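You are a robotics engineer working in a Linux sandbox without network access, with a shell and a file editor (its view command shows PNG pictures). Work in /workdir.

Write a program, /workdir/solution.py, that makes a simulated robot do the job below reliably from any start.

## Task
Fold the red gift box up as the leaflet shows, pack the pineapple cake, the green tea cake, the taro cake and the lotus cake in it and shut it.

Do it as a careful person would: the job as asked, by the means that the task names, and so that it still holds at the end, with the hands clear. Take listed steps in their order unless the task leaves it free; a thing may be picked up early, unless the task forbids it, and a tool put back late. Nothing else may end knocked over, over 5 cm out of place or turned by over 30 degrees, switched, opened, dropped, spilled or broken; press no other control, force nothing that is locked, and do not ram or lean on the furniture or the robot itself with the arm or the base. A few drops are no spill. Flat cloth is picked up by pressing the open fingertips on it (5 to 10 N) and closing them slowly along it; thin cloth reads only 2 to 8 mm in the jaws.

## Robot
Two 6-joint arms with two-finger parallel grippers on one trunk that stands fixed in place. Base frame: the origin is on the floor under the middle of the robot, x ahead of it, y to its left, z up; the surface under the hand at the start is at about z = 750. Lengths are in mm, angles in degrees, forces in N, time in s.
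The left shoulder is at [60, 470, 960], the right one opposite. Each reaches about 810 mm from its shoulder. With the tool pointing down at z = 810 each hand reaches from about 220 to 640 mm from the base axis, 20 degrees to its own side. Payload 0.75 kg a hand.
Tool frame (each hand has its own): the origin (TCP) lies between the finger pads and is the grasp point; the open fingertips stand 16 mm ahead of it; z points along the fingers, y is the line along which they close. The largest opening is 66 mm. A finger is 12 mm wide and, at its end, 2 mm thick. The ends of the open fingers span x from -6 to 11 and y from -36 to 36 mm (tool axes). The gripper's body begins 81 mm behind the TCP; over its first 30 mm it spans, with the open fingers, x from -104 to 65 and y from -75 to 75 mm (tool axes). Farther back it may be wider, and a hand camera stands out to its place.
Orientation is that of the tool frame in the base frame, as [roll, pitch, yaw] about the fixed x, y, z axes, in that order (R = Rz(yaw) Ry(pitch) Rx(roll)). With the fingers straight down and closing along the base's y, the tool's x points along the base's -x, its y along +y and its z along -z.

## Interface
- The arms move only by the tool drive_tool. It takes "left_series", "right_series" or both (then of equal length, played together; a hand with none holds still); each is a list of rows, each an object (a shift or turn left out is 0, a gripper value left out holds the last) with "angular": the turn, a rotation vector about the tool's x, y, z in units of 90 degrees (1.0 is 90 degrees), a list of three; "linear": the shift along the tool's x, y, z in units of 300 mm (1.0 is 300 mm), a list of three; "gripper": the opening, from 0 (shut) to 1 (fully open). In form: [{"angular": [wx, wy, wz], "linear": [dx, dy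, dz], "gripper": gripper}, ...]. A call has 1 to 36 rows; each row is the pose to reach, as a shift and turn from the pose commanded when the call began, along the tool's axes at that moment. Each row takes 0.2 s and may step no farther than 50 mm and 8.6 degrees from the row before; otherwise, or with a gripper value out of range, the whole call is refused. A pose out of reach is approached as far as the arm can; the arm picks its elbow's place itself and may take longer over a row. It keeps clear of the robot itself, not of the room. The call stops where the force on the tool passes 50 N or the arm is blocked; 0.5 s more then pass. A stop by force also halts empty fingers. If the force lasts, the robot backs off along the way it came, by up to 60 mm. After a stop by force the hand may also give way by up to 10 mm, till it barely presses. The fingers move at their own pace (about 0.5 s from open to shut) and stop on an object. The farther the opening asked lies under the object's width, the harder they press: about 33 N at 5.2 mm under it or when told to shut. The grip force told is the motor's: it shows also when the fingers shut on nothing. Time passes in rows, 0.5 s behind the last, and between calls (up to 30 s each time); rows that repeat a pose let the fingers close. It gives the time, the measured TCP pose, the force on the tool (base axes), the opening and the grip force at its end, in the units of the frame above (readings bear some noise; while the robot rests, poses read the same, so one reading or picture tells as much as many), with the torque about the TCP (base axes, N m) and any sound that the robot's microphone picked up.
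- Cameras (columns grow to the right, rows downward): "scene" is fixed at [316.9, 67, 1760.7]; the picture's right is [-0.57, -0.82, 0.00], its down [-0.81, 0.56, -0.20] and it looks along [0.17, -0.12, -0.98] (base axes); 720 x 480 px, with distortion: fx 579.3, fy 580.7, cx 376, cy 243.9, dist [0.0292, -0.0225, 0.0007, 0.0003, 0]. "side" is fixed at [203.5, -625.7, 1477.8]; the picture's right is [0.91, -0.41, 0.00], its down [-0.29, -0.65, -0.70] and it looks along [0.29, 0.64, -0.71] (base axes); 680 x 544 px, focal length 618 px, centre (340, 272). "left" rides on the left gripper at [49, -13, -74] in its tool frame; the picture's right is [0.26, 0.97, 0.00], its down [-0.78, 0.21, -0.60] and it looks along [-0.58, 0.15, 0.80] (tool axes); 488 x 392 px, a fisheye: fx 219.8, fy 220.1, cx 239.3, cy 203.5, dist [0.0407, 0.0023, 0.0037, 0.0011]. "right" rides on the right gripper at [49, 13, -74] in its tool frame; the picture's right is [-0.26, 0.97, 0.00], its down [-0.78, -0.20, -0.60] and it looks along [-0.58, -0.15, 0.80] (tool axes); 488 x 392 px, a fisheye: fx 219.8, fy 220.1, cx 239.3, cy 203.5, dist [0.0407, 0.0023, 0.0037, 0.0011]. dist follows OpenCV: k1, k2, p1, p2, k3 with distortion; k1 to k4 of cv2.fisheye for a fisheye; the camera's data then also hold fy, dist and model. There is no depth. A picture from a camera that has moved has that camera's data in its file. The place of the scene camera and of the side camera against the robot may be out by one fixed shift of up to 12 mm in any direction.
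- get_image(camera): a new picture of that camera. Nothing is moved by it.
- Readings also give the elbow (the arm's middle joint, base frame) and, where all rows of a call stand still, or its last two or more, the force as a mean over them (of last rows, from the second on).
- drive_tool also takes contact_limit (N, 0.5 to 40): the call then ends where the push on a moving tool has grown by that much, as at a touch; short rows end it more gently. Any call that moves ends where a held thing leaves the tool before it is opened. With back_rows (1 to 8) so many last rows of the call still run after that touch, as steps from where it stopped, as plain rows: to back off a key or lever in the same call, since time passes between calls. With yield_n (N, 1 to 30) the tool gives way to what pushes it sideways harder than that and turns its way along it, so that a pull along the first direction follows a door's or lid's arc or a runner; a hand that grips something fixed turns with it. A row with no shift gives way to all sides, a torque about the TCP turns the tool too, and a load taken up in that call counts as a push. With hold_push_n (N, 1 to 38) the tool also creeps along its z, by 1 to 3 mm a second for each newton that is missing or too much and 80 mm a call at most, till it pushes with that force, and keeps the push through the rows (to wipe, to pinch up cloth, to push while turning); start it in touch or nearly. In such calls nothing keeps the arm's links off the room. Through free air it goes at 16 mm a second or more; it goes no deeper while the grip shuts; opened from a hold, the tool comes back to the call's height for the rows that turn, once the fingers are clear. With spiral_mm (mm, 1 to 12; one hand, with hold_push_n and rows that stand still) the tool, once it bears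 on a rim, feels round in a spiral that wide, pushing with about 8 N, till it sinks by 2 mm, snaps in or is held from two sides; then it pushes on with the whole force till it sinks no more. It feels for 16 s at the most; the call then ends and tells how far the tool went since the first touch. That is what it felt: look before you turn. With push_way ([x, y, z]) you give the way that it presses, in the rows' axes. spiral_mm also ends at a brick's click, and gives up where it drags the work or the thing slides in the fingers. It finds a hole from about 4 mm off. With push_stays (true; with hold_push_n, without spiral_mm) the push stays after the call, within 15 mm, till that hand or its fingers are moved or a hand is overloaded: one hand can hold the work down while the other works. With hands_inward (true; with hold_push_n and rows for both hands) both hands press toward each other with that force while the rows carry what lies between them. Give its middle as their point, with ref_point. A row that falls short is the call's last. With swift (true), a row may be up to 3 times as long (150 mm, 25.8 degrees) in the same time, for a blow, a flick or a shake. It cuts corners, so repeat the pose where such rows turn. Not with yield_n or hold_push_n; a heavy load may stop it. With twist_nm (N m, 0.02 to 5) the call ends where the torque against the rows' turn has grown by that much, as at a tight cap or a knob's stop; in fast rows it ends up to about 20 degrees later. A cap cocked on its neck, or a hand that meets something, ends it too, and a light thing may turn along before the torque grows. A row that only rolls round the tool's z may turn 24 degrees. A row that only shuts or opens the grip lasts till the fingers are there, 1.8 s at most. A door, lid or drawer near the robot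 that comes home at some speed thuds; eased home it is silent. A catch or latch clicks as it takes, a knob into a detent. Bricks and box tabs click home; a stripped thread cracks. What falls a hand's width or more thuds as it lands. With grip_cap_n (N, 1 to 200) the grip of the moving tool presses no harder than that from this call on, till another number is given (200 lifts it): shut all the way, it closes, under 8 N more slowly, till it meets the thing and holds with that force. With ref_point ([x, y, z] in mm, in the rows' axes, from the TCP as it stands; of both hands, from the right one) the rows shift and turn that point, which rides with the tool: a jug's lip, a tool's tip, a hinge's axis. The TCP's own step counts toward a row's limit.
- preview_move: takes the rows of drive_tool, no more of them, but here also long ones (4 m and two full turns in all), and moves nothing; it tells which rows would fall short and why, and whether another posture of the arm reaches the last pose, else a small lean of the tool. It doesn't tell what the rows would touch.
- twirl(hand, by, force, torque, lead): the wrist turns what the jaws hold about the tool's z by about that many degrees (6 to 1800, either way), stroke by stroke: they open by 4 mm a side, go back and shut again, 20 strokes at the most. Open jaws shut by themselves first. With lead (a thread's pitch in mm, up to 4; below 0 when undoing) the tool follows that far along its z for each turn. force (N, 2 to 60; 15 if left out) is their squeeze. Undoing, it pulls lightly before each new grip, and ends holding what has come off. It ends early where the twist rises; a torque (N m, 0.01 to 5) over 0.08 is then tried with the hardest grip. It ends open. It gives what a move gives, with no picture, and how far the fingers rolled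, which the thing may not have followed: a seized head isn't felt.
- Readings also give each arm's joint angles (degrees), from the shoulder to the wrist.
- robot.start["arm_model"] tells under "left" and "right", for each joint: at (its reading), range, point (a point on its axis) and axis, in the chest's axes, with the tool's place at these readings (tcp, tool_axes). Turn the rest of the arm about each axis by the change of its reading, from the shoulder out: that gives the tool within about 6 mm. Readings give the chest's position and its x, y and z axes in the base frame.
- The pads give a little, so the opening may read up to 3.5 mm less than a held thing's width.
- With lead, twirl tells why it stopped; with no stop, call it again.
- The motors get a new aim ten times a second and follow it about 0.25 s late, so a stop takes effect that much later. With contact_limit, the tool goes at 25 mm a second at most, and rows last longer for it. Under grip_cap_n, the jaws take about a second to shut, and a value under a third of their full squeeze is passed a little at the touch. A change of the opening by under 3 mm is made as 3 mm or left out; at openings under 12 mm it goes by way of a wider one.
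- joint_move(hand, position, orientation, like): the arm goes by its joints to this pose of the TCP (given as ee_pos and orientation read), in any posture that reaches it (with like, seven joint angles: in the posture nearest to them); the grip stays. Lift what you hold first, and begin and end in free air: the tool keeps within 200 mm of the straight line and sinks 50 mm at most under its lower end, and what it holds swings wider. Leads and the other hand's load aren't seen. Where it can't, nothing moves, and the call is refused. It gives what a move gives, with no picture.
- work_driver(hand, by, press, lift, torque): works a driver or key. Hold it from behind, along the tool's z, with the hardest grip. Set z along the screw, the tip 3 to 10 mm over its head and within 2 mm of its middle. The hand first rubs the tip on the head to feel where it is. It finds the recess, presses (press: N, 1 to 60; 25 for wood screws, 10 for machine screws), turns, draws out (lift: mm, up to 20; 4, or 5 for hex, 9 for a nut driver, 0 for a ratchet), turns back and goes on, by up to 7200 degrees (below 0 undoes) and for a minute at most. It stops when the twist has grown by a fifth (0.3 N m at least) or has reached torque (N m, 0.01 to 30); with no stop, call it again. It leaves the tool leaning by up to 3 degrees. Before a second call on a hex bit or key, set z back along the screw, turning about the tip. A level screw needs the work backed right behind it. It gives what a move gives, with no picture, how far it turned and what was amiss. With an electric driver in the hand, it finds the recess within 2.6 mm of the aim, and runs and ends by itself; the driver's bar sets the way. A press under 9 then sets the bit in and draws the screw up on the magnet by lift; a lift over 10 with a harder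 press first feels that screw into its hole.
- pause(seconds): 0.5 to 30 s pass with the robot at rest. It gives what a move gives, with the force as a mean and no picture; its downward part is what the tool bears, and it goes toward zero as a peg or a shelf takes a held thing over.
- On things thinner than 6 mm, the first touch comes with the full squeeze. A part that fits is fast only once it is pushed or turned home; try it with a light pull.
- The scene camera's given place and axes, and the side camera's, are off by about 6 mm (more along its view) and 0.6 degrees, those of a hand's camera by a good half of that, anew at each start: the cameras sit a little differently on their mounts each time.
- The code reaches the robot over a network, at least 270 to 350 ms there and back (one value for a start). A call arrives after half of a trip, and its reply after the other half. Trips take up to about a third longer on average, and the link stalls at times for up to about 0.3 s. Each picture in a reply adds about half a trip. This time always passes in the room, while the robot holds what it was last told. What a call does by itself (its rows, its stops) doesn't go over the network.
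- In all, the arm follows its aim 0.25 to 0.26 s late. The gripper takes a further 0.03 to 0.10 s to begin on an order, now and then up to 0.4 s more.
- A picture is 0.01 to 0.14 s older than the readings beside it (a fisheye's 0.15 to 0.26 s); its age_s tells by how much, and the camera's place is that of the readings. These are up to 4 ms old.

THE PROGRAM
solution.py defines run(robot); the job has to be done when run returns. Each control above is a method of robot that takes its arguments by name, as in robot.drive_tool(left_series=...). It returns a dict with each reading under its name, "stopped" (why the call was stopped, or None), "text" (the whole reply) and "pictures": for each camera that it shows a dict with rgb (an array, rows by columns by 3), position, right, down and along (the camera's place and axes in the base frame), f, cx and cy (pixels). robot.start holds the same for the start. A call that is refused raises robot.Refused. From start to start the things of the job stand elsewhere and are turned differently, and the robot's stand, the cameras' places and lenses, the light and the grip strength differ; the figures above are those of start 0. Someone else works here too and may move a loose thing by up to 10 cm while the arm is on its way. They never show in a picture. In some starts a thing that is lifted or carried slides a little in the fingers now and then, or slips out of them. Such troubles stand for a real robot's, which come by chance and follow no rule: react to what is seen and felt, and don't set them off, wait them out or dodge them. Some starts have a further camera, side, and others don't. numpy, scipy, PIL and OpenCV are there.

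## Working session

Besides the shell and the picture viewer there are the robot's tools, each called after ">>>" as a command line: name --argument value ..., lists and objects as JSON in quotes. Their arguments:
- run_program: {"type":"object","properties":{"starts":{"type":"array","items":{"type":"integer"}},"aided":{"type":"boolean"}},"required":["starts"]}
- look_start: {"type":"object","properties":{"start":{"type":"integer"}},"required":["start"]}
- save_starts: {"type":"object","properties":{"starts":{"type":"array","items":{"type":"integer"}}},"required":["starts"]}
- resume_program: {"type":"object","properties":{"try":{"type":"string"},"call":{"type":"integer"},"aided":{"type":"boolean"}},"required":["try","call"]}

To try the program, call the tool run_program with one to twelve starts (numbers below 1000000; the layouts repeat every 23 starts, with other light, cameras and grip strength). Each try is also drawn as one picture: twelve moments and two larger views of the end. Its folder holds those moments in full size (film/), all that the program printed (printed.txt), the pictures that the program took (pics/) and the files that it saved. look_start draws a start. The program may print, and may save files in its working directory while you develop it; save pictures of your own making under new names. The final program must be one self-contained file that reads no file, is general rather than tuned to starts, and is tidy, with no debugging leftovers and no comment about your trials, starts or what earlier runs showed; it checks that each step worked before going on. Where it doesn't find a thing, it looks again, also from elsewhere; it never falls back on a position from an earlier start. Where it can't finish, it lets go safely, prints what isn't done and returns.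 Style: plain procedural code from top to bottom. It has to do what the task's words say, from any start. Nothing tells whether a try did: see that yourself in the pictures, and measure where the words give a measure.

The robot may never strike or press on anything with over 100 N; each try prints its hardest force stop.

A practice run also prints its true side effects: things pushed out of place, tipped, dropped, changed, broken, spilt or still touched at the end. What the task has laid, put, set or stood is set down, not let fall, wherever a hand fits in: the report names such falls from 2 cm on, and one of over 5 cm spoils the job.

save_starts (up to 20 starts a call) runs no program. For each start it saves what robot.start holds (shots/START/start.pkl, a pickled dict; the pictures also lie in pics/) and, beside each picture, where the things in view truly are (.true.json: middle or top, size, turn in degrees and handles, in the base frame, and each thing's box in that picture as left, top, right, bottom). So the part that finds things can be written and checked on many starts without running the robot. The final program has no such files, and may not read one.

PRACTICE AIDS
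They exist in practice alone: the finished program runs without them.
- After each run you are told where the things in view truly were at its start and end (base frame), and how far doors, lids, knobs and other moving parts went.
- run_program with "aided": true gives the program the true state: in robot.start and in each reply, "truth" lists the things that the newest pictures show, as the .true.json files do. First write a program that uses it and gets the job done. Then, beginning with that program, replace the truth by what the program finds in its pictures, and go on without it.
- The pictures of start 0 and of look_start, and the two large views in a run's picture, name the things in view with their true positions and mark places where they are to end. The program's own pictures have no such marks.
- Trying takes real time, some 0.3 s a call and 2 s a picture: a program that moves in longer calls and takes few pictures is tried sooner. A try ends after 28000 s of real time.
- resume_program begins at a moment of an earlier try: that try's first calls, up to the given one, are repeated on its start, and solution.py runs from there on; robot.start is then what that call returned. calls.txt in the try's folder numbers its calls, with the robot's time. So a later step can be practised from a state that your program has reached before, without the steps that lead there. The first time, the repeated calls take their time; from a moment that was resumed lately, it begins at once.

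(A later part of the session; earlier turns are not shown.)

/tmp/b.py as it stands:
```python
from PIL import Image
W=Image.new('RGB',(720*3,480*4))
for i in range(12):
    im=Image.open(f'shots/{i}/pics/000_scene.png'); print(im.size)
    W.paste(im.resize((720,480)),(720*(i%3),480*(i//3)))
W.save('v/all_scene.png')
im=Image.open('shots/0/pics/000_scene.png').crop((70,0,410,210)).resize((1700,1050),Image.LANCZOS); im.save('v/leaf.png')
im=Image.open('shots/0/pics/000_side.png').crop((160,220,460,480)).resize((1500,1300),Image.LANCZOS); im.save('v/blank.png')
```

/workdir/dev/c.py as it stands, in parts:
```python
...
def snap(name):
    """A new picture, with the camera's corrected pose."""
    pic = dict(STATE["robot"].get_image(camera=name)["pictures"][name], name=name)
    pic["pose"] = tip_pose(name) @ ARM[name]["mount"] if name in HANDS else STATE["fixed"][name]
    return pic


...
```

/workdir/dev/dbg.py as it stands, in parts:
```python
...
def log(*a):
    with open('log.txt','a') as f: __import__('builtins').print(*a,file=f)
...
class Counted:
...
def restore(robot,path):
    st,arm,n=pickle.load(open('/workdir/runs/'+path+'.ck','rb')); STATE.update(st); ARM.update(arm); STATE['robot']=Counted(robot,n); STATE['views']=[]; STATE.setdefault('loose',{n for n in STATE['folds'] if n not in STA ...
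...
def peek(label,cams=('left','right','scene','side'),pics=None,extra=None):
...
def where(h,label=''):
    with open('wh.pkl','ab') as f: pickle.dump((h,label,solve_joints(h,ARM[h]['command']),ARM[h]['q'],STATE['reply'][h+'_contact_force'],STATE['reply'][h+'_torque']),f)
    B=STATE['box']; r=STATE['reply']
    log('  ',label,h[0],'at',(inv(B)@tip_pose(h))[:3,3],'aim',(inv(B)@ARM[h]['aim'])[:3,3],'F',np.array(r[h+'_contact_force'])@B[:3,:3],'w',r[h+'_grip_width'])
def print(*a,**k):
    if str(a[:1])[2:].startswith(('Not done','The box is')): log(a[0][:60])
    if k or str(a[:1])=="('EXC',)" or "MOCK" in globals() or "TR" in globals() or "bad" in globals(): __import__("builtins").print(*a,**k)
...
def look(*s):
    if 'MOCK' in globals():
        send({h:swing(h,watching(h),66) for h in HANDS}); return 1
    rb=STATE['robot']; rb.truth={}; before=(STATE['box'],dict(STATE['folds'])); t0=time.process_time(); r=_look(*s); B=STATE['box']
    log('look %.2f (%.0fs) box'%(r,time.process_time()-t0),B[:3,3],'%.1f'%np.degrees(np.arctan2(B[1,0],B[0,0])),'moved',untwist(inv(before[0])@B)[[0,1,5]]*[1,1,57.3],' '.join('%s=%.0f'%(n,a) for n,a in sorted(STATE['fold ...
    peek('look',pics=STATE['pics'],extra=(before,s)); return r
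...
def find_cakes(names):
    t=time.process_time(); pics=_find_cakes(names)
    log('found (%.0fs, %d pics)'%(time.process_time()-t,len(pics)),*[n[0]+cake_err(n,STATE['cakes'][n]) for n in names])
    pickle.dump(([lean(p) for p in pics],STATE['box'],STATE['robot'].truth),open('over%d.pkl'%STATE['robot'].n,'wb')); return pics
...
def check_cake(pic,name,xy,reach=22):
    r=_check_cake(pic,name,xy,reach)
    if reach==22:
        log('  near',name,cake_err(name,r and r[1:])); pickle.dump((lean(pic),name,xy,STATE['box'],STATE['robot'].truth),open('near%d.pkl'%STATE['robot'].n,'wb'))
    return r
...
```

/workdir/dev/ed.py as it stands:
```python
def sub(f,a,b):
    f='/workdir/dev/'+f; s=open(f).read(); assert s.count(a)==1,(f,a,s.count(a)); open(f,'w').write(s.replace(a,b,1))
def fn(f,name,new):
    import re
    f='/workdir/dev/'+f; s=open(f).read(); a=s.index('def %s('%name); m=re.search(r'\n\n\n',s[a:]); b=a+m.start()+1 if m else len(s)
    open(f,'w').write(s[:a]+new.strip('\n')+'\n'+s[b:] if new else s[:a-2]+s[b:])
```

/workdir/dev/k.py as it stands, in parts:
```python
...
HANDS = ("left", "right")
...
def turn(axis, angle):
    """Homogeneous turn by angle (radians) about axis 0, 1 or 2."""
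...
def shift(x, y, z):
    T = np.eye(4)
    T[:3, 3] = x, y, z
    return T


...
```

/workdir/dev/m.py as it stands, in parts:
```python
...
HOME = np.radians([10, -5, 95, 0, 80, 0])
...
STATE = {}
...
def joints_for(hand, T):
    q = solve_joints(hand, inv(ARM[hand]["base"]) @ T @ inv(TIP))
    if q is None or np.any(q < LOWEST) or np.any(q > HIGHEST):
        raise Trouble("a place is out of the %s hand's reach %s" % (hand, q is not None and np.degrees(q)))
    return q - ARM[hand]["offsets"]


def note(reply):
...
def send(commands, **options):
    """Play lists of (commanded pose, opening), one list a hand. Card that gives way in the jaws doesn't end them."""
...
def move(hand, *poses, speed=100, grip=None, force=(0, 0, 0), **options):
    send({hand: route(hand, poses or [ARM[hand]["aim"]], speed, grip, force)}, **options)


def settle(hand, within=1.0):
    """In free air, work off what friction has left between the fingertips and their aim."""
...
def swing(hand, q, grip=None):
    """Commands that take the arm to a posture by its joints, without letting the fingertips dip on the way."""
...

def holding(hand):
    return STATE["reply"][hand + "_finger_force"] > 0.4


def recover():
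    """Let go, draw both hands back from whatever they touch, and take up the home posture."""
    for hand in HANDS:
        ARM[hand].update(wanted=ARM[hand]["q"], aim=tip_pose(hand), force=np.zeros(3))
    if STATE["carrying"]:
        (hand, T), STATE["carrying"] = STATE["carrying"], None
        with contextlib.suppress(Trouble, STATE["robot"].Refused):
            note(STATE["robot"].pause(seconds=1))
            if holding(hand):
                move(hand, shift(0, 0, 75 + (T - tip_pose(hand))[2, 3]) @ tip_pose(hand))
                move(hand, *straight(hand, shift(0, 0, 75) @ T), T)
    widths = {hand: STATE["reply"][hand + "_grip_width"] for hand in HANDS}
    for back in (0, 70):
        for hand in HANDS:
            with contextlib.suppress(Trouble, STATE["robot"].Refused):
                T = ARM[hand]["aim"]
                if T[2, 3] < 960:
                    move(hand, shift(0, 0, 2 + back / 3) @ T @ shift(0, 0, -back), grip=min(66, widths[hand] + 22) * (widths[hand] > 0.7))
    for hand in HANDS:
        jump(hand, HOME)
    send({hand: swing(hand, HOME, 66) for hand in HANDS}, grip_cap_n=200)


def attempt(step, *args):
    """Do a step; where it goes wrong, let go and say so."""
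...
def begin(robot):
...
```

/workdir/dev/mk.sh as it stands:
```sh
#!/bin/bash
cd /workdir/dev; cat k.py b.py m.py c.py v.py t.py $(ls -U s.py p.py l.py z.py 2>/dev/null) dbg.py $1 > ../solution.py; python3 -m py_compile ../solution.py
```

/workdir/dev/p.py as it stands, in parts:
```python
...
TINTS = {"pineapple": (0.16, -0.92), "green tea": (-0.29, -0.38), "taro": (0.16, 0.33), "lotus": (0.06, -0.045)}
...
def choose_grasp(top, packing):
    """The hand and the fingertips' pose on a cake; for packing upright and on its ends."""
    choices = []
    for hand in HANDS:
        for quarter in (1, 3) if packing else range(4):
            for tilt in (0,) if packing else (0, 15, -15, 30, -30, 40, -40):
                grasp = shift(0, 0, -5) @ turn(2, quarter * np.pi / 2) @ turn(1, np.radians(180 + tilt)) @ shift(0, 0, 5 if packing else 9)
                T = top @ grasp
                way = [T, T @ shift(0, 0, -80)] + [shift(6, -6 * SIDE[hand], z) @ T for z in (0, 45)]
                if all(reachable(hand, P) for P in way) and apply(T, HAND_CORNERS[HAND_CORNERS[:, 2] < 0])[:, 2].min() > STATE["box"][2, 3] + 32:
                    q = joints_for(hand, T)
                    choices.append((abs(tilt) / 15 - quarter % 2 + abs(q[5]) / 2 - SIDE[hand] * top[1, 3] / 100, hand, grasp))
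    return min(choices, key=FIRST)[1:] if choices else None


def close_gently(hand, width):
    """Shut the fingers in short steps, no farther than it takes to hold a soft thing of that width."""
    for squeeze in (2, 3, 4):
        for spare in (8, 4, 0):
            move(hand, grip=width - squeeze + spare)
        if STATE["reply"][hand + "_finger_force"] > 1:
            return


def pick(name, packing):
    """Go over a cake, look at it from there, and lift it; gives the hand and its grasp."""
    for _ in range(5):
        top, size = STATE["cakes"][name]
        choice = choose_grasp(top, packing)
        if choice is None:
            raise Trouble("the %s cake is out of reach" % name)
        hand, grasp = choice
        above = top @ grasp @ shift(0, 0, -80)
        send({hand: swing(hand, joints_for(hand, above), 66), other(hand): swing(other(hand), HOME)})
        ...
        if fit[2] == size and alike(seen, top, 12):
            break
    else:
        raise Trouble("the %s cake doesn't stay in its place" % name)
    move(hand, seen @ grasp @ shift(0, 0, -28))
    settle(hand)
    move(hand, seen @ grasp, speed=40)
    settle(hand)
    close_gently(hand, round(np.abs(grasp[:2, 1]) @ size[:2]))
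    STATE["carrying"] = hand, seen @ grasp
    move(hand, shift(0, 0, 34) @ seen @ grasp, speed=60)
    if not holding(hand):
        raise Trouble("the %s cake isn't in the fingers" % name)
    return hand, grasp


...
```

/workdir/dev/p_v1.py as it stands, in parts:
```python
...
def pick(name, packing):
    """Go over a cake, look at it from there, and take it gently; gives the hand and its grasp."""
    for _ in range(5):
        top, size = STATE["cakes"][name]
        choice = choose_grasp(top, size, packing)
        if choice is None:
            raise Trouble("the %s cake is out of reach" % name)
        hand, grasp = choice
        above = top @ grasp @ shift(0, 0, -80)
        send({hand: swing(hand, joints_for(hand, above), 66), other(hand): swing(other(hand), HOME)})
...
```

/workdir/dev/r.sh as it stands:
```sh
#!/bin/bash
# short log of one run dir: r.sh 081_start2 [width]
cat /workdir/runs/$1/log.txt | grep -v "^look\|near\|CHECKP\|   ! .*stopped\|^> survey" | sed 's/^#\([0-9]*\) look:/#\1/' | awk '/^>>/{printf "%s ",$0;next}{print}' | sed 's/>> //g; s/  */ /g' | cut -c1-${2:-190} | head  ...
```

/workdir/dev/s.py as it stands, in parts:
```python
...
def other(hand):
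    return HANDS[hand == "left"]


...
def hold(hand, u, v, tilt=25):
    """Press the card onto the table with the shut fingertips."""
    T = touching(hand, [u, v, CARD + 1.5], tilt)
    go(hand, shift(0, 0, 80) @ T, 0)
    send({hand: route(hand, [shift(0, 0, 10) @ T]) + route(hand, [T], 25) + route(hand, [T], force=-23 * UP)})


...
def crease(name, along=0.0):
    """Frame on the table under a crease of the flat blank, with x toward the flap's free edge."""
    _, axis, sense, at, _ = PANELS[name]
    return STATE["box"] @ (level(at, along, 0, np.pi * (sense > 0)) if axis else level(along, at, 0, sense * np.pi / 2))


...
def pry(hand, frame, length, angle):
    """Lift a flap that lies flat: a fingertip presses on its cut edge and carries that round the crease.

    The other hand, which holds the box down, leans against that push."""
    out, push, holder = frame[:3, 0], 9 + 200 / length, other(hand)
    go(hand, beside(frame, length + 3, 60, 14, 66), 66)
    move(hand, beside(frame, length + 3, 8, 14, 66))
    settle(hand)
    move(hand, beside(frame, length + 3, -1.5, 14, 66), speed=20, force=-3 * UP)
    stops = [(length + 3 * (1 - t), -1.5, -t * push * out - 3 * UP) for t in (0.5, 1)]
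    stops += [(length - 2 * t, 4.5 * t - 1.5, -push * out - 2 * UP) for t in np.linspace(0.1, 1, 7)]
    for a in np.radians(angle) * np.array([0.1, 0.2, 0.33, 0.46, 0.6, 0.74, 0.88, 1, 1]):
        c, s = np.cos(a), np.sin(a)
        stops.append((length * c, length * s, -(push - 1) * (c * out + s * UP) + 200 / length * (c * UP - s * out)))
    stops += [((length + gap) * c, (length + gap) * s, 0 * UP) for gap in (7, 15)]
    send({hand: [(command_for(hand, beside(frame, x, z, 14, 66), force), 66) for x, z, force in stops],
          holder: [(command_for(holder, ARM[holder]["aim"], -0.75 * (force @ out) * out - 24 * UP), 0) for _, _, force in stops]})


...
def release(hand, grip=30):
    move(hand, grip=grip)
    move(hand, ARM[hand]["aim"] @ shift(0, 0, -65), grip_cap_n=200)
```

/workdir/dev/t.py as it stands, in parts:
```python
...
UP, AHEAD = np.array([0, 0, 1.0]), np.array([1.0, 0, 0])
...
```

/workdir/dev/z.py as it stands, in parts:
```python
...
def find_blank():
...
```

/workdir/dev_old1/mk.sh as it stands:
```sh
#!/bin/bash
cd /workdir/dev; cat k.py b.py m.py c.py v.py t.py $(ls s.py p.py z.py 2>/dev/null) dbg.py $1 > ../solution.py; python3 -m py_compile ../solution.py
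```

```bash
cd /workdir/dev && cat > e34.py <<'E'
def main(robot):
    begin(Counted(robot)); find_blank(); find_cakes(TINTS)
    for k,name in enumerate(TINTS):
        top,size=STATE['cakes'][name]
        c=choose_grasp(top,False)
        if not c: continue
        hand,grasp=c
        above = top @ grasp @ shift(0, 0, -80)
        send({hand: swing(hand, joints_for(hand, above), 66), other(hand): swing(other(hand), HOME)})
        settle(hand, 2)
        fit = check_cake(snap(hand), name, top[:2, 3])
        if not fit: continue
        seen = fit[1] @ turn(2, np.pi * (fit[1][:2, 0] @ top[:2, 0] < 0))
        move(hand, seen @ grasp @ shift(0, 0, -28)); settle(hand); move(hand, seen @ grasp, speed=40); settle(hand)
        w=np.abs(grasp[:2, 1]) @ size[:2]; out=[]
        for cap,pre in ((1,66),(1,w+2),(2,w+2),(2,66)):
            out.append('| %d,%d:'%(cap,pre))
            for i in range(5):
                move(hand,grip=66,grip_cap_n=200) if i==99 else move(hand,grip=66)
                if pre<66: move(hand,grip=pre)
                move(hand,grip=0,grip_cap_n=cap); r=STATE['reply']; move(hand,shift(0,0,12)@seen@grasp); r2=STATE['reply']; move(hand,seen@grasp,speed=40)
                out.append('%.1f/%.0f'%(w-r2[hand+'_grip_width'],r2[hand+'_finger_force']))
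        log(name,'%.0f'%w,*out)
        release(hand,66)
E
./mk.sh e34.py && echo built
```

```text
built
```

>>> run_program --starts '[5,1005]' --aided true

```text
start 5: the program ran to its end; ended at 770 s after 452 calls; force stops 0; side effects: cake pineapple broken; cake taro broken; cake lotus broken; picture: runs/117_start5/film.png
truly, at the start (base frame, mm): red gift box middle [327.0, 13.0, 754.0], turned -96.0 degrees; pineapple cake middle [473.0, 276.0, 763.0], turned 3.0 degrees; red gift box inside top [331.0, 13.0, 755.0], turned -96.0 degrees; green tea cake middle [386.0, 324.0, 763.0], turned -165.0 degrees; taro cake middle [287.0, -253.0, 763.0], turned 47.0 degrees; lotus cake middle [537.0, -143.0, 763.0], turned 50.0 degrees; red gift box right outer wall middle [316.0, -101.0, 754.0], turned to -0.0 degrees (shut 90.0, open 0.0); red gift box right wall top middle [313.0, -131.0, 754.0], turned to 0.0 degrees (shut 90.0, open 0.0); red gift box right back ear middle [395.0, -102.0, 754.0], turned to 0.0 degrees (shut 90.0, open 0.0); red gift box right inner wall middle [310.0, -160.0, 754.0], turned to 0.0 degrees (shut 90.0, open 0.0); red gift box right front ear middle [237.0, -87.0, 754.0], turned to -0.0 degrees (shut 90.0, open 0.0); red gift box back wall middle [407.0, 5.0, 754.0], turned to -0.0 degrees (shut 90.0, open 0.0); red gift box right lid wing middle [477.0, -98.0, 754.0], turned to 0.0 degrees (shut 90.0, open 0.0); red gift box front wall middle [247.0, 21.0, 754.0], turned to 0.0 degrees (shut 90.0, open 0.0); red gift box lid middle [486.0, -2.0, 754.0], turned to -0.0 degrees (shut 90.0, open 0.0); red gift box left wall top middle [341.0, 157.0, 754.0], turned to 0.0 degrees (shut 90.0, open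 0.0)
truly, at the end (base frame, mm): red gift box middle [327.0, 13.0, 754.0], turned -96.0 degrees; pineapple cake middle [473.0, 272.0, 763.0], turned 2.0 degrees; red gift box inside top [331.0, 13.0, 755.0], turned -96.0 degrees; green tea cake middle [389.0, 315.0, 763.0], turned -164.0 degrees; taro cake middle [292.0, -258.0, 763.0], turned 48.0 degrees; lotus cake middle [544.0, -149.0, 763.0], turned 50.0 degrees; red gift box right lid wing middle [477.0, -98.0, 754.0], turned to 0.0 degrees (shut 90.0, open 0.0); red gift box tuck flap middle [560.0, -9.0, 754.0], turned to -0.0 degrees (shut 90.0, open 0.0); red gift box right back ear middle [395.0, -102.0, 754.0], turned to 0.0 degrees (shut 90.0, open 0.0); red gift box lid middle [486.0, -2.0, 754.0], turned to -0.0 degrees (shut 90.0, open 0.0); red gift box back wall middle [407.0, 5.0, 754.0], turned to -0.0 degrees (shut 90.0, open 0.0); red gift box right wall top middle [313.0, -131.0, 754.0], turned to 0.0 degrees (shut 90.0, open 0.0); red gift box right outer wall middle [316.0, -101.0, 754.0], turned to -0.0 degrees (shut 90.0, open 0.0); red gift box right inner wall middle [310.0, -160.0, 754.0], turned to 0.0 degrees (shut 90.0, open 0.0); red gift box left lid wing middle [496.0, 93.0, 754.0], turned to 0.0 degrees (shut 90.0, open 0.0); leaflet middle [789.0, -43.0, 885.0], turned -87.0 degrees
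truly, parts that move: red gift box right outer wall turns from 90 (shut) to 0 (open) degrees: -0 at the start, -0 to -0 on the way, -0 at the end; red gift box right wall top turns from 90 (shut) to 0 (open) degrees: 0 at the start, 0 to 0 on the way, 0 at the end; red gift box right back ear turns from 90 (shut) to 0 (open) degrees: 0 at the start, 0 to 0 on the way, 0 at the end; red gift box right inner wall turns from 90 (shut) to 0 (open) degrees: 0 at the start, 0 to 0 on the way, 0 at the end; red gift box right front ear turns from 90 (shut) to 0 (open) degrees: -0 at the start, -0 to -0 on the way, -0 at the end; red gift box back wall turns from 90 (shut) to 0 (open) degrees: -0 at the start, -0 to -0 on the way, -0 at the end; red gift box right lid wing turns from 90 (shut) to 0 (open) degrees: 0 at the start, 0 to 0 on the way, 0 at the end; red gift box front wall turns from 90 (shut) to 0 (open) degrees: 0 at the start, 0 to 0 on the way, 0 at the end

start 1005: the program ran to its end; ended at 832 s after 448 calls; force stops 0; side effects: none; picture: runs/117_start1005/film.png
truly, at the start (base frame, mm): red gift box middle [389.0, 74.0, 755.0], turned -69.0 degrees; pineapple cake middle [522.0, 362.0, 764.0], turned -121.0 degrees; red gift box inside top [393.0, 75.0, 756.0], turned -69.0 degrees; green tea cake middle [572.0, 295.0, 764.0], turned 176.0 degrees; taro cake middle [611.0, -94.0, 764.0], turned 42.0 degrees; lotus cake middle [655.0, -180.0, 764.0], turned 140.0 degrees; red gift box left back ear middle [424.0, 203.0, 755.0], turned to 0.0 degrees (shut 90.0, open 0.0); red gift box left wall top middle [337.0, 209.0, 755.0], turned to 0.0 degrees (shut 90.0, open 0.0); red gift box left outer wall middle [347.0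, 181.0, 755.0], turned to -0.0 degrees (shut 90.0, open 0.0); red gift box left inner wall middle [326.0, 236.0, 755.0], turned to 0.0 degrees (shut 90.0, open 0.0); red gift box left lid wing middle [504.0, 221.0, 755.0], turned to 0.0 degrees (shut 90.0, open 0.0); red gift box back wall middle [464.0, 103.0, 755.0], turned to -0.0 degrees (shut 90.0, open 0.0); red gift box lid middle [538.0, 131.0, 755.0], turned to -0.0 degrees (shut 90.0, open 0.0); red gift box left front ear middle [276.0, 146.0, 755.0], turned to -0.0 degrees (shut 90.0, open 0.0); red gift box tuck flap middle [608.0, 159.0, 755.0], turned to -0.0 degrees (shut 90.0, open 0.0); red gift box front wall middle [314.0, 45.0, 755.0], turned to 0.0 degrees (shut 90.0, open 0.0)
truly, at the end (base frame, mm): red gift box middle [389.0, 74.0, 755.0], turned -69.0 degrees; pineapple cake middle [530.0, 357.0, 764.0], turned -120.0 degrees; red gift box inside top [393.0, 75.0, 756.0], turned -69.0 degrees; green tea cake middle [572.0, 293.0, 764.0], turned 176.0 degrees; taro cake middle [597.0, -105.0, 764.0], turned 43.0 degrees; lotus cake middle [644.0, -190.0, 764.0], turned 140.0 degrees; red gift box right inner wall middle [452.0, -89.0, 755.0], turned to 0.0 degrees (shut 90.0, open 0.0); red gift box right wall top middle [441.0, -61.0, 755.0], turned to 0.0 degrees (shut 90.0, open 0.0); red gift box right back ear middle [502.0, 1.0, 755.0], turned to 0.0 degrees (shut 90.0, open 0.0); red gift box right lid wing middle [573.0, 42.0, 755.0], turned to 0.0 degrees (shut 90.0, open 0.0); red gift box right outer wall middle [430.0, -33.0, 755.0], turned to -0.0 degrees (shut 90.0, open 0.0); red gift box right front ear middle [354.0, -56.0, 755.0], turned to -0.0 degrees (shut 90.0,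 open 0.0); red gift box lid middle [538.0, 131.0, 755.0], turned to -0.0 degrees (shut 90.0, open 0.0); red gift box back wall middle [464.0, 103.0, 755.0], turned to -0.0 degrees (shut 90.0, open 0.0); leaflet middle [823.0, 109.0, 886.0], turned -82.0 degrees; red gift box tuck flap middle [608.0, 159.0, 755.0], turned to -0.0 degrees (shut 90.0, open 0.0)
truly, parts that move: red gift box left back ear turns from 90 (shut) to 0 (open) degrees: 0 at the start, 0 to 0 on the way, 0 at the end; red gift box left wall top turns from 90 (shut) to 0 (open) degrees: 0 at the start, 0 to 0 on the way, 0 at the end; red gift box left outer wall turns from 90 (shut) to 0 (open) degrees: -0 at the start, -0 to -0 on the way, -0 at the end; red gift box left inner wall turns from 90 (shut) to 0 (open) degrees: 0 at the start, 0 to 0 on the way, 0 at the end; red gift box left lid wing turns from 90 (shut) to 0 (open) degrees: 0 at the start, 0 to 0 on the way, 0 at the end; red gift box back wall turns from 90 (shut) to 0 (open) degrees: -0 at the start, -0 to -0 on the way, -0 at the end; red gift box lid turns from 90 (shut) to 0 (open) degrees: -0 at the start, -0 to -0 on the way, -0 at the end; red gift box left front ear turns from 90 (shut) to 0 (open) degrees: -0 at the start, -0 to -0 on the way, -0 at the end
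```

```bash
cd /workdir/runs && for f in 117_*/log.txt; do echo $f; grep -v "survey\|found\|>>" $f | cut -c1-260; done; cd ../dev; ./r.sh 116_start1004 200; grep "^look" ../runs/116_start1004/log.txt | cut -c1-120
```

```text
117_start1005/log.txt
  near pineapple [519. 367.] err [-3.2  4.7] 1 
pineapple 54 | 1,66: 0.7/2 1.1/3 0.7/2 1.1/2 1.1/3 | 1,56: 1.1/2 1.1/2 0.7/1 1.1/3 1.1/3 | 2,56: 1.1/2 0.7/1 1.1/2 1.1/2 1.1/2 | 2,66: 1.5/3 0.7/1 1.1/2 1.1/2 0.7/2
  near green tea [570. 299.] err [-1.9  4.2] 0 
green tea 54 | 1,66: 0.7/2 0.7/2 0.7/3 0.7/2 0.7/3 | 1,56: 0.7/2 0.7/3 0.4/2 0.7/3 0.7/2 | 2,56: 0.7/3 0.4/1 0.7/3 0.4/1 0.7/3 | 2,66: 0.7/2 0.7/3 0.7/3 0.7/3 0.7/2
  near taro [613. -87.] err [1.8 6.5] 0 
taro 33 | 1,66: 0.8/3 1.2/3 0.4/1 1.2/3 1.2/3 | 1,35: 1.2/2 1.2/3 0.8/1 1.2/2 1.2/3 | 2,35: 1.2/2 1.2/3 1.2/3 1.2/2 1.2/2 | 2,66: 1.2/3 1.2/3 1.2/2 1.2/2 1.2/3
  near lotus [ 658. -173.] err [2.6 6.8] 0 
lotus 54 | 1,66: 1.1/3 0.7/1 1.1/3 1.1/3 1.1/2 | 1,56: 0.7/1 0.7/1 0.7/2 1.1/2 1.1/2 | 2,56: 1.1/2 1.1/3 0.7/1 1.5/3 1.1/3 | 2,66: 1.8/2 0.7/1 1.5/3 0.7/1 1.5/3
CHECKPOINT end call 448
117_start5/log.txt
  near pineapple [474. 276.] err [1. 0.] 0 
   ! 107 heard: crack
pineapple 54 | 1,66: 0.8/0 2.2/2 2.2/2 1.0/1 2.2/3 | 1,56: 2.2/2 1.7/2 2.2/2 1.7/2 5.8/3 | 2,56: 5.4/2 8.8/3 8.4/2 9.9/3 9.4/2 | 2,66: 9.6/2 10.7/4 10.7/3 10.7/4 10.7/3
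  near green tea [386. 326.] err [0.4 2.1] 0 
green tea 54 | 1,66: 2.3/3 2.3/3 1.1/1 3.1/3 3.1/3 | 1,56: 2.6/2 2.4/2 3.2/3 2.0/0 2.4/2 | 2,56: 3.3/3 3.1/4 3.2/2 3.2/3 3.2/3 | 2,66: 3.2/3 3.2/4 3.2/4 2.6/2 2.5/1
  near taro [ 290. -254.] err [ 2.6 -1.1] 1 
   ! 287 heard: crack
taro 54 | 1,66: 2.2/3 0.9/1 2.2/2 0.9/2 2.1/3 | 1,56: 2.2/2 4.4/10 7.2/3 6.0/0 8.7/3 | 2,56: 8.3/3 10.6/4 9.6/2 10.5/3 9.6/2 | 2,66: 10.6/4 12.0/3 11.3/2 11.6/2 11.4/2
  near lotus [ 539. -143.] err [1.6 0. ] 1 
   ! 399 heard: crack
lotus 54 | 1,66: 3.7/3 2.7/0 2.6/1 2.7/1 2.7/1 | 1,56: 2.7/2 3.6/2 2.7/1 7.3/2 6.1/0 | 2,56: 7.6/3 7.6/3 8.9/4 8.7/2 8.3/2 | 2,66: 8.5/3 8.3/2 8.4/2 9.7/3 10.9/4
CHECKPOINT end call 452
2 find_blank 44 clear_bench found (7s, 8 pics) p[543.8 24. ] g[318.5 359.3] t[ 530.9 -356.2] l[ 362.4 -394.7]
54 park pineapple 69 place_blank #0 | box None
75 drag_blank #1 | box None
86 drag_blank #2 | box None
97 raise_walls 97 work_front left #3 | box None
111 work_front left #4 | box None
126 work_front left #5 | box None
144 work_front left #6 | box None
162 work_front left #7 | box None
TROUBLE the front wall doesn't stay up ['raise_walls:1649']
#8 trouble: | box None
Not done: raise the front and back walls; turn the left ears
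look 0.85 (0s) box [285.8 -46.9 744.1] -125.1 moved [ 0.1 -0.1  0. ] 
look 0.86 (0s) box [341.1  12.3 744.1] -167.0 moved [20.9 17.7 13. ] 
look 0.86 (0s) box [360.9  25.5 744.1] -175.8 moved [1.1 4.5 4.2] 
look 0.86 (0s) box [361.2  26.3 744.1] -175.9 moved [-0.4 -0.7 -0.1] 
look 0.86 (0s) box [361.3  25.7 744.1] -176.1 moved [-0.   0.6 -0.2] 
look 0.86 (0s) box [361.7  25.7 744.1] -176.4 moved [-0.4  0.1 -0.2] 
look 0.86 (0s) box [362.2  24.3 744.1] -176.9 moved [-0.4  1.4 -0.6] 
look 0.86 (0s) box [362.9  24.  744.1] -177.3 moved [-0.7  0.4 -0.3] 
```

```bash
cd /workdir/dev && python3 - <<'E'
from ed import *
s=open('p.py').read()
i=s.index('def close_gently'); j=s.index('def pick(')
open('p.py','w').write(s[:i]+s[j:])
sub('p.py','''    close_gently(hand, round(np.abs(grasp[:2, 1]) @ size[:2]))
''','''    move(hand, grip=0, grip_cap_n=1.5)
''')
sub('p.py','''    if not holding(hand):''','''    if abs(STATE["reply"][hand + "_grip_width"] - np.abs(grasp[:2, 1]) @ size[:2]) > 8:''')
sub('p.py','and lift it; gives','and take it gently; gives')
sub('p.py','abs(tilt) / 15 - quarter % 2 +','abs(tilt) / 15 - 3 * (quarter % 2) +')
sub('p.py','''"""The hand and the fingertips' pose on a cake; for packing upright and on its ends."""''','''"""The hand and the fingertips' pose on a cake, best on its ends; for packing upright and on its ends."""''')
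sub('m.py','''            note(STATE["robot"].pause(seconds=1))
            if holding(hand):''','''            if note(STATE["robot"].pause(seconds=2.5))[hand + "_grip_width"] > 15:''')
sub('m.py','''def holding(hand):
    return STATE["reply"][hand + "_finger_force"] > 0.4


''','')
E
cat > e35.py <<'E'
def main(robot):
    restore(robot,'116_start1004/97')
    hold('right',-28,30,40); where('right')
    STATE['talk']=2
    pry('left', crease("front", -28), 53, 65)
    STATE['talk']=0
    peek('x',('left',))
E
./mk.sh e35.py && echo built
```

```text
built
```

>>> resume_program --try "116_start1004" --call 97 --aided true

```text
start 1004: the program ran to its end; ended at 222 s after 24 calls; force stops 0; side effects: gift box is still touched; picture: runs/118_start1004/film.png
truly, at the start (base frame, mm): red gift box middle [284.0, -51.0, 746.0], turned -125.0 degrees; pineapple cake middle [546.0, 19.0, 755.0], turned 162.0 degrees; red gift box inside top [287.0, -54.0, 747.0], turned -125.0 degrees; green tea cake middle [319.0, 355.0, 755.0], turned -17.0 degrees; taro cake middle [531.0, -360.0, 755.0], turned 35.0 degrees; lotus cake middle [359.0, -400.0, 755.0], turned 155.0 degrees; red gift box left outer wall middle [351.0, 42.0, 746.0], turned to -0.0 degrees (shut 90.0, open 0.0); red gift box left wall top middle [368.0, 67.0, 746.0], turned to 0.0 degrees (shut 90.0, open 0.0); red gift box left inner wall middle [385.0, 91.0, 746.0], turned to 0.0 degrees (shut 90.0, open 0.0); red gift box left back ear middle [411.0, -9.0, 746.0], turned to 0.0 degrees (shut 90.0, open 0.0); red gift box left front ear middle [282.0, 83.0, 746.0], turned to -0.0 degrees (shut 90.0, open 0.0); red gift box back wall middle [350.0, -98.0, 746.0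], turned to -0.0 degrees (shut 90.0, open 0.0); red gift box front wall middle [219.0, -5.0, 746.0], turned to 0.0 degrees (shut 90.0, open 0.0); red gift box right lid wing middle [359.0, -223.0, 746.0], turned to 0.0 degrees (shut 90.0, open 0.0); red gift box left lid wing middle [471.0, -66.0, 746.0], turned to 0.0 degrees (shut 90.0, open 0.0); red gift box tuck flap middle [475.0, -187.0, 746.0], turned to -0.0 degrees (shut 90.0, open 0.0)
truly, at the end (base frame, mm): red gift box middle [360.0, 20.0, 746.0], turned -177.0 degrees; pineapple cake middle [461.0, 297.0, 755.0], turned -169.0 degrees; red gift box inside top [361.0, 16.0, 747.0], turned -177.0 degrees; green tea cake middle [319.0, 355.0, 755.0], turned -17.0 degrees; taro cake middle [531.0, -360.0, 755.0], turned 35.0 degrees; lotus cake middle [359.0, -400.0, 755.0], turned 155.0 degrees; red gift box back wall middle [365.0, -60.0, 746.0], turned to 0.0 degrees (shut 90.0, open 0.0); red gift box left back ear middle [473.0, -52.0, 746.0], turned to 0.0 degrees (shut 90.0, open 0.0); red gift box front wall middle [356.0, 101.0, 746.0], turned to 0.0 degrees (shut 90.0, open 0.0); red gift box left outer wall middle [475.0, 27.0, 746.0], turned to 0.0 degrees (shut 90.0, open 0.0); red gift box left front ear middle [464.0, 106.0, 746.0], turned to 0.0 degrees (shut 90.0, open 0.0); red gift box left wall top middle [505.0, 29.0, 746.0], turned to -0.1 degrees (shut 90.0, open 0.0); red gift box lid middle [370.0, -139.0, 746.0], turned to -0.0 degrees (shut 90.0, open 0.0); red gift box left lid wing middle [466.0, -134.0, 746.0], turned to 0.0 degrees (shut 90.0, open 0.0); red gift box right back ear middle [257.0, -65.0, 746.0], turned to 0.0 degrees (shut 90.0, open 0.0); red gift box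 right outer wall middle [246.0, 14.0, 746.0], turned to 0.1 degrees (shut 90.0, open 0.0)
truly, parts that move: red gift box left outer wall turns from 90 (shut) to 0 (open) degrees: -0 at the start, -0 to -0 on the way, 0 at the end; red gift box left wall top turns from 90 (shut) to 0 (open) degrees: 0 at the start, -0.1 to 0 on the way, -0.1 at the end; red gift box left inner wall turns from 90 (shut) to 0 (open) degrees: 0 at the start, 0 to 0.1 on the way, 0.1 at the end; red gift box left back ear turns from 90 (shut) to 0 (open) degrees: 0 at the start, 0 to 0 on the way, 0 at the end; red gift box left front ear turns from 90 (shut) to 0 (open) degrees: -0 at the start, -0 to -0 on the way, 0 at the end; red gift box back wall turns from 90 (shut) to 0 (open) degrees: -0 at the start, -0 to -0 on the way, 0 at the end; red gift box front wall turns from 90 (shut) to 0 (open) degrees: 0 at the start, 0 to 2.8 on the way, 0 at the end; red gift box right lid wing turns from 90 (shut) to 0 (open) degrees: 0 at the start, 0 to 0 on the way, 0 at the end
```

```bash
cd /workdir/runs && cat 118*/log.txt | cut -c1-200; grep -n "survey" 116_start100[34]/log.txt
```

```text
    r at [-27.1  30.7   3.9] aim [-28.   30.    4.5] F [ 5.9  4.  22.8] w 0.0
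    l at [  31.1 -138.4  134.6] aim [-28. -78.  68.] F [ 3.5 -3.7  1. ] w 66.0
    l at [  14.9 -119.5   87.3] aim [-28. -78.  68.] F [ 4.3 -3.5  1.3] w 66.0
    l at [-19.9 -87.   69. ] aim [-28. -78.  68.] F [ 3.6 -3.8  1.7] w 66.0
    l at [-27.9 -79.4  67.4] aim [-28. -78.  68.] F [ 3.5 -4.7  1.4] w 66.0
    l at [-27.2 -77.5  33.1] aim [-28. -78.  16.] F [-1.3  0.7  1.4] w 66.0
    l at [-27.4 -77.3  17.5] aim [-28. -78.  16.] F [-1.4  1.   1.8] w 66.0
    l at [-27.  -77.6  15.5] aim [-28. -78.  16.] F [-1.8  0.5  2.9] w 66.0
    l at [-27.  -78.3  15.2] aim [-28. -78.  16.] F [-3.7  3.3 -3. ] w 66.0
    l at [-27.6 -78.6  16. ] aim [-28. -78.  16.] F [-4.   4.9 -3.4] w 66.0
    l at [-26.3 -80.4   8.3] aim [-28.  -78.    6.5] F [-0.7 -0.4  3.3] w 66.0
    l at [-26.4 -80.3   8.2] aim [-28.  -78.    6.5] F [ 3.1 -2.6 10.2] w 66.0
    l at [-27.  -75.4   8.6] aim [-28.  -50.7  69.6] F [  6.  -20.1  10.3] w 66.0
    r at [-27.7  29.6   3.6] aim [-28.   30.    4.5] F [ 0.4  8.8 21.1] w 0.0
    l at [-26.7 -75.3   8.7] aim [-28.  -50.7  69.6] F [  3.  -14.9   3.6] w 66.0
    r at [-27.7  29.6   3.6] aim [-28.   30.    4.5] F [ 0.5  8.6 20.9] w 0.0
    l at [-26.8 -75.3   8.8] aim [-28.  -50.7  69.6] F [ -0.8 -12.5  -1.5] w 66.0
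    r at [-27.6  29.5   3.6] aim [-28.   30.    4.5] F [ 0.2  9.1 20.9] w 0.0
    l at [-26.8 -75.3   8.9] aim [-28.  -50.7  69.6] F [  1.2 -13.8  -2. ] w 66.0
    r at [-27.6  29.5   3.6] aim [-28.   30.    4.5] F [ 0.6  8.7 21.7] w 0.0
    l at [-27.5 -74.3  12. ] aim [-28.  -50.7  69.6] F [-4.9 -5.9 -5.3] w 66.0
    r at [-27.5  29.1   3.8] aim [-28.   30.    4.5] F [ 0.1  9.  20.8] w 0.0
    l at [ -8.9 -47.2  34.4] aim [-28.  -50.7  69.6] F [ 1.4  0.3 -2.4] w 66.0
    r at [-27.6  28.8   3.6] aim [-28.   30.    4.5] F [-0.6  7.4 19.8] w 0.0
    l at [-11.  -44.1  43.3] aim [-28.  -50.7  69.6] F [ 0.1  0.5 -4.6] w 66.0
    r at [-27.5  28.7   3.6] aim [-28.   30.    4.5] F [ 1.3  7.6 20.5] w 0.0
    l at [-11.1 -37.8  49.7] aim [-28.  -50.7  69.6] F [ 3.7 -6.3  0.3] w 66.0
    r at [-27.5  28.6   3.6] aim [-28.   30.    4.5] F [-0.2  6.1 20.2] w 0.0
    l at [-12.  -34.4  51.1] aim [-28.  -50.7  69.6] F [ 3.4 -6.2  0.5] w 66.0
    r at [-27.5  28.6   3.6] aim [-28.   30.    4.5] F [ 0.6  5.7 20.5] w 0.0
    l at [-30.2 -51.6  70.3] aim [-28.  -50.7  69.6] F [-4.7  6.3 -2.3] w 66.0
    r at [-27.4  28.7   3.7] aim [-28.   30.    4.5] F [-1.5 -1.6 19.6] w 0.0
#0 x:  | box 360 20 746 -177 t0
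CHECKPOINT end call 121
116_start1003/log.txt:2:> survey {'left': np.int64(8), 'right': np.int64(8), 'scene': np.int64(1), 'side': np.int64(1)} call 44
116_start1004/log.txt:2:> survey {'left': np.int64(8), 'right': np.int64(8), 'scene': np.int64(1), 'side': np.int64(1)} call 44
```

```bash
cd /workdir; grep -n "^CARD" dev/b.py; for r in runs/109_* runs/110_* runs/116_*; do echo -n "$r: "; grep -A1 "^>> .* work_front\|^>> .* work_back" $r/log.txt | grep "^look" | sed 's/.*moved \[[^]]*\]//' | awk '{for(i=1;i<=NF;i++) if($i ~ /^(front|lid|back)=/) printf "%s ",$i; printf "| "}'; echo; done
```

```text
35:CARD = 3.0
runs/109_start14: front=20 | front=82 | front=82 lid=25 | back=80 front=82 lid=-46 | 
runs/109_start17: front=6 | front=31 | front=84 | front=84 lid=24 | back=80 front=84 lid=-45 | 
runs/109_start4: front=22 | front=82 | front=83 lid=25 | back=80 front=82 lid=-44 | 
runs/109_start7: front=24 | front=80 | front=80 lid=25 | back=79 front=80 lid=-45 | 
runs/110_start11: front=19 | front=83 | front=83 lid=25 | back=80 front=83 lid=-46 | 
runs/110_start19: front=25 | front=80 | front=80 lid=26 | back=80 front=80 lid=-47 | 
runs/110_start21: front=26 | front=79 | front=79 lid=25 | back=79 front=80 lid=-44 | 
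runs/110_start22: front=20 | front=81 | front=81 lid=24 | back=79 front=81 lid=-45 | 
runs/110_start5: front=25 | front=81 | front=82 lid=26 | back=79 front=82 lid=-47 | 
runs/110_start6: front=22 | front=83 | front=83 lid=25 | back=79 front=83 lid=-44 | 
runs/116_start1001: front=17 | front=82 | front=82 lid=25 | back=79 front=82 lid=-47 | 
runs/116_start1002: front=6 | front=29 | front=83 | front=83 lid=25 | back=78 front=82 lid=-44 | 
runs/116_start1003: | front=6 | front=30 | front=80 | front=80 lid=26 | back=79 front=81 lid=-42 | 
runs/116_start1004: | | | | | 
runs/116_start1005: front=21 | front=80 | front=81 lid=25 | back=79 front=81 lid=-47 | 
runs/116_start5: 
```

```bash
cd /workdir/dev && python3 - <<'E'
from ed import *
sub('s.py','''-push * out - 2 * UP) for t in np.linspace(0.1, 1, 7)]''','''-push * out - 2 * (1 - t) * UP) for t in np.linspace(0.1, 1, 7)]''')
sub('s.py','''        c, s = np.cos(a), np.sin(a)
        stops.append((length * c, length * s, ''','''        c, s, radius = np.cos(a), np.sin(a), length - np.interp(a, [0, 0.2, 0.5, 1.1], [2, 3.5, 3.5, 1])
        stops.append((radius * c, radius * s, ''')
E
cat > e35.py <<'E'
import glob
def auto(robot,runs):
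    for r in runs:
        L=open('/workdir/runs/%s/calls.txt'%r.split('/')[0]).read().splitlines()
        if abs(float(L[int(r.split('/')[1])-1].split()[1])-robot.start['clock'])<2.5: log(r); return restore(robot,r)
    raise Exception('no ck %s'%robot.start['clock'])
def main(robot):
    auto(robot,RUNS)
    s = np.sign(STATE["box"][1, 1]); behind, before = HANDS[::int(s)]
    attempt(work_front, before, s)
    look("front", "fear+", "fear-")
E
python3 - <<'E' >> e35.py
import re
R=[]
for r in ['116_start1004','116_start1003','116_start1002','109_start17']:
    n=re.search(r'>> (\d+) work_front',open('/workdir/runs/%s/log.txt'%r).read())[1]; R.append(r+'/'+n)
    print('#',r,open('/workdir/runs/%s/calls.txt'%r).read().splitlines()[int(n)-1])
print('RUNS=',R)
E
tail -5 e35.py; ./mk.sh e35.py && echo built
```

```text
# 116_start1004 97 188.7 s get_image
# 116_start1003 93 175.9 s get_image
# 116_start1002 100 190.9 s get_image
# 109_start17 157 275.4 s get_image
RUNS= ['116_start1004/97', '116_start1003/93', '116_start1002/100', '109_start17/157']
built
```

```bash
cd /workdir/dev && python3 - <<'E'
s=open('e35.py').read()
i=s.index('import glob'); j=s.index('def main')
open('e35.py','w').write(s[j:])
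open('dbg.py','a').write('''def auto(robot,runs):
    t=lambda r:float(open('/workdir/runs/%s/calls.txt'%r.split('/')[0]).read().splitlines()[int(r.split('/')[1])-1].split()[1])
    r=min(runs,key=lambda r:abs(t(r)-robot.start['clock'])); log(r); restore(robot,r)
''')
E
./mk.sh e35.py && echo built
```

```text
built
```

>>> resume_program --try "116_start1004" --call 97 --aided true

```text
start 1004: the program ran to its end; ended at 219 s after 14 calls; force stops 0; side effects: none; picture: runs/119_start1004/film.png
truly, at the start (base frame, mm): red gift box middle [284.0, -51.0, 746.0], turned -125.0 degrees; pineapple cake middle [546.0, 19.0, 755.0], turned 162.0 degrees; red gift box inside top [287.0, -54.0, 747.0], turned -125.0 degrees; green tea cake middle [319.0, 355.0, 755.0], turned -17.0 degrees; taro cake middle [531.0, -360.0, 755.0], turned 35.0 degrees; lotus cake middle [359.0, -400.0, 755.0], turned 155.0 degrees; red gift box left outer wall middle [351.0, 42.0, 746.0], turned to -0.0 degrees (shut 90.0, open 0.0); red gift box left wall top middle [368.0, 67.0, 746.0], turned to 0.0 degrees (shut 90.0, open 0.0); red gift box left inner wall middle [385.0, 91.0, 746.0], turned to 0.0 degrees (shut 90.0, open 0.0); red gift box left back ear middle [411.0, -9.0, 746.0], turned to 0.0 degrees (shut 90.0, open 0.0); red gift box left front ear middle [282.0, 83.0, 746.0], turned to -0.0 degrees (shut 90.0, open 0.0); red gift box back wall middle [350.0, -98.0, 746.0], turned to -0.0 degrees (shut 90.0, open 0.0); red gift box front wall middle [219.0, -5.0, 746.0], turned to 0.0 degrees (shut 90.0, open 0.0); red gift box right lid wing middle [359.0, -223.0, 746.0], turned to 0.0 degrees (shut 90.0, open 0.0); red gift box left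 lid wing middle [471.0, -66.0, 746.0], turned to 0.0 degrees (shut 90.0, open 0.0); red gift box tuck flap middle [475.0, -187.0, 746.0], turned to -0.0 degrees (shut 90.0, open 0.0)
truly, at the end (base frame, mm): red gift box middle [360.0, 20.0, 746.0], turned -177.0 degrees; pineapple cake middle [461.0, 297.0, 755.0], turned -169.0 degrees; red gift box inside top [361.0, 16.0, 747.0], turned -177.0 degrees; green tea cake middle [319.0, 355.0, 755.0], turned -17.0 degrees; taro cake middle [531.0, -360.0, 755.0], turned 35.0 degrees; lotus cake middle [359.0, -400.0, 755.0], turned 155.0 degrees; red gift box lid middle [370.0, -140.0, 746.0], turned to -0.0 degrees (shut 90.0, open 0.0); red gift box right lid wing middle [274.0, -146.0, 746.0], turned to 0.0 degrees (shut 90.0, open 0.0); red gift box tuck flap middle [374.0, -215.0, 746.0], turned to 0.0 degrees (shut 90.0, open 0.0); red gift box front wall middle [356.0, 100.0, 746.0], turned to 0.0 degrees (shut 90.0, open 0.0); red gift box back wall middle [365.0, -61.0, 746.0], turned to 0.0 degrees (shut 90.0, open 0.0); red gift box right back ear middle [257.0, -66.0, 746.0], turned to 0.0 degrees (shut 90.0, open 0.0); red gift box right front ear middle [248.0, 92.0, 746.0], turned to 0.0 degrees (shut 90.0, open 0.0); red gift box left lid wing middle [466.0, -135.0, 746.0], turned to 0.0 degrees (shut 90.0, open 0.0); red gift box left front ear middle [464.0, 105.0, 746.0], turned to 0.0 degrees (shut 90.0, open 0.0); red gift box left back ear middle [473.0, -53.0, 746.0], turned to 0.0 degrees (shut 90.0, open 0.0)
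truly, parts that move: red gift box left outer wall turns from 90 (shut) to 0 (open) degrees: -0 at the start, -0 to -0 on the way, 0 at the end; red gift box left wall top turns from 90 (shut) to 0 (open) degrees: 0 at the start, -0.1 to 0 on the way, -0.1 at the end; red gift box left inner wall turns from 90 (shut) to 0 (open) degrees: 0 at the start, 0 to 0 on the way, 0 at the end; red gift box left back ear turns from 90 (shut) to 0 (open) degrees: 0 at the start, 0 to 0 on the way, 0 at the end; red gift box left front ear turns from 90 (shut) to 0 (open) degrees: -0 at the start, -0 to -0 on the way, 0 at the end; red gift box back wall turns from 90 (shut) to 0 (open) degrees: -0 at the start, -0 to -0 on the way, 0 at the end; red gift box front wall turns from 90 (shut) to 0 (open) degrees: 0 at the start, 0 to 0 on the way, 0 at the end; red gift box right lid wing turns from 90 (shut) to 0 (open) degrees: 0 at the start, 0 to 0 on the way, 0 at the end
```

```bash
cd /workdir/dev && cat > e36.py <<'E'
_s1=send
def main(robot):
    global send
    restore(robot,'116_start1004/97')
    hold('right',-28,30,40)
    def send(c,**o):
        if len(c)==2:
            where('left'); peek('s',('left',))
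            for i in range(0,12,2):
                _s1({h:r[i:i+2] for h,r in c.items()}); where('left'); peek('s',('left',))
        else: _s1(c,**o)
    pry('left', crease("front", -28), 53, 65)
E
./mk.sh e36.py && echo built
```

```text
built
```

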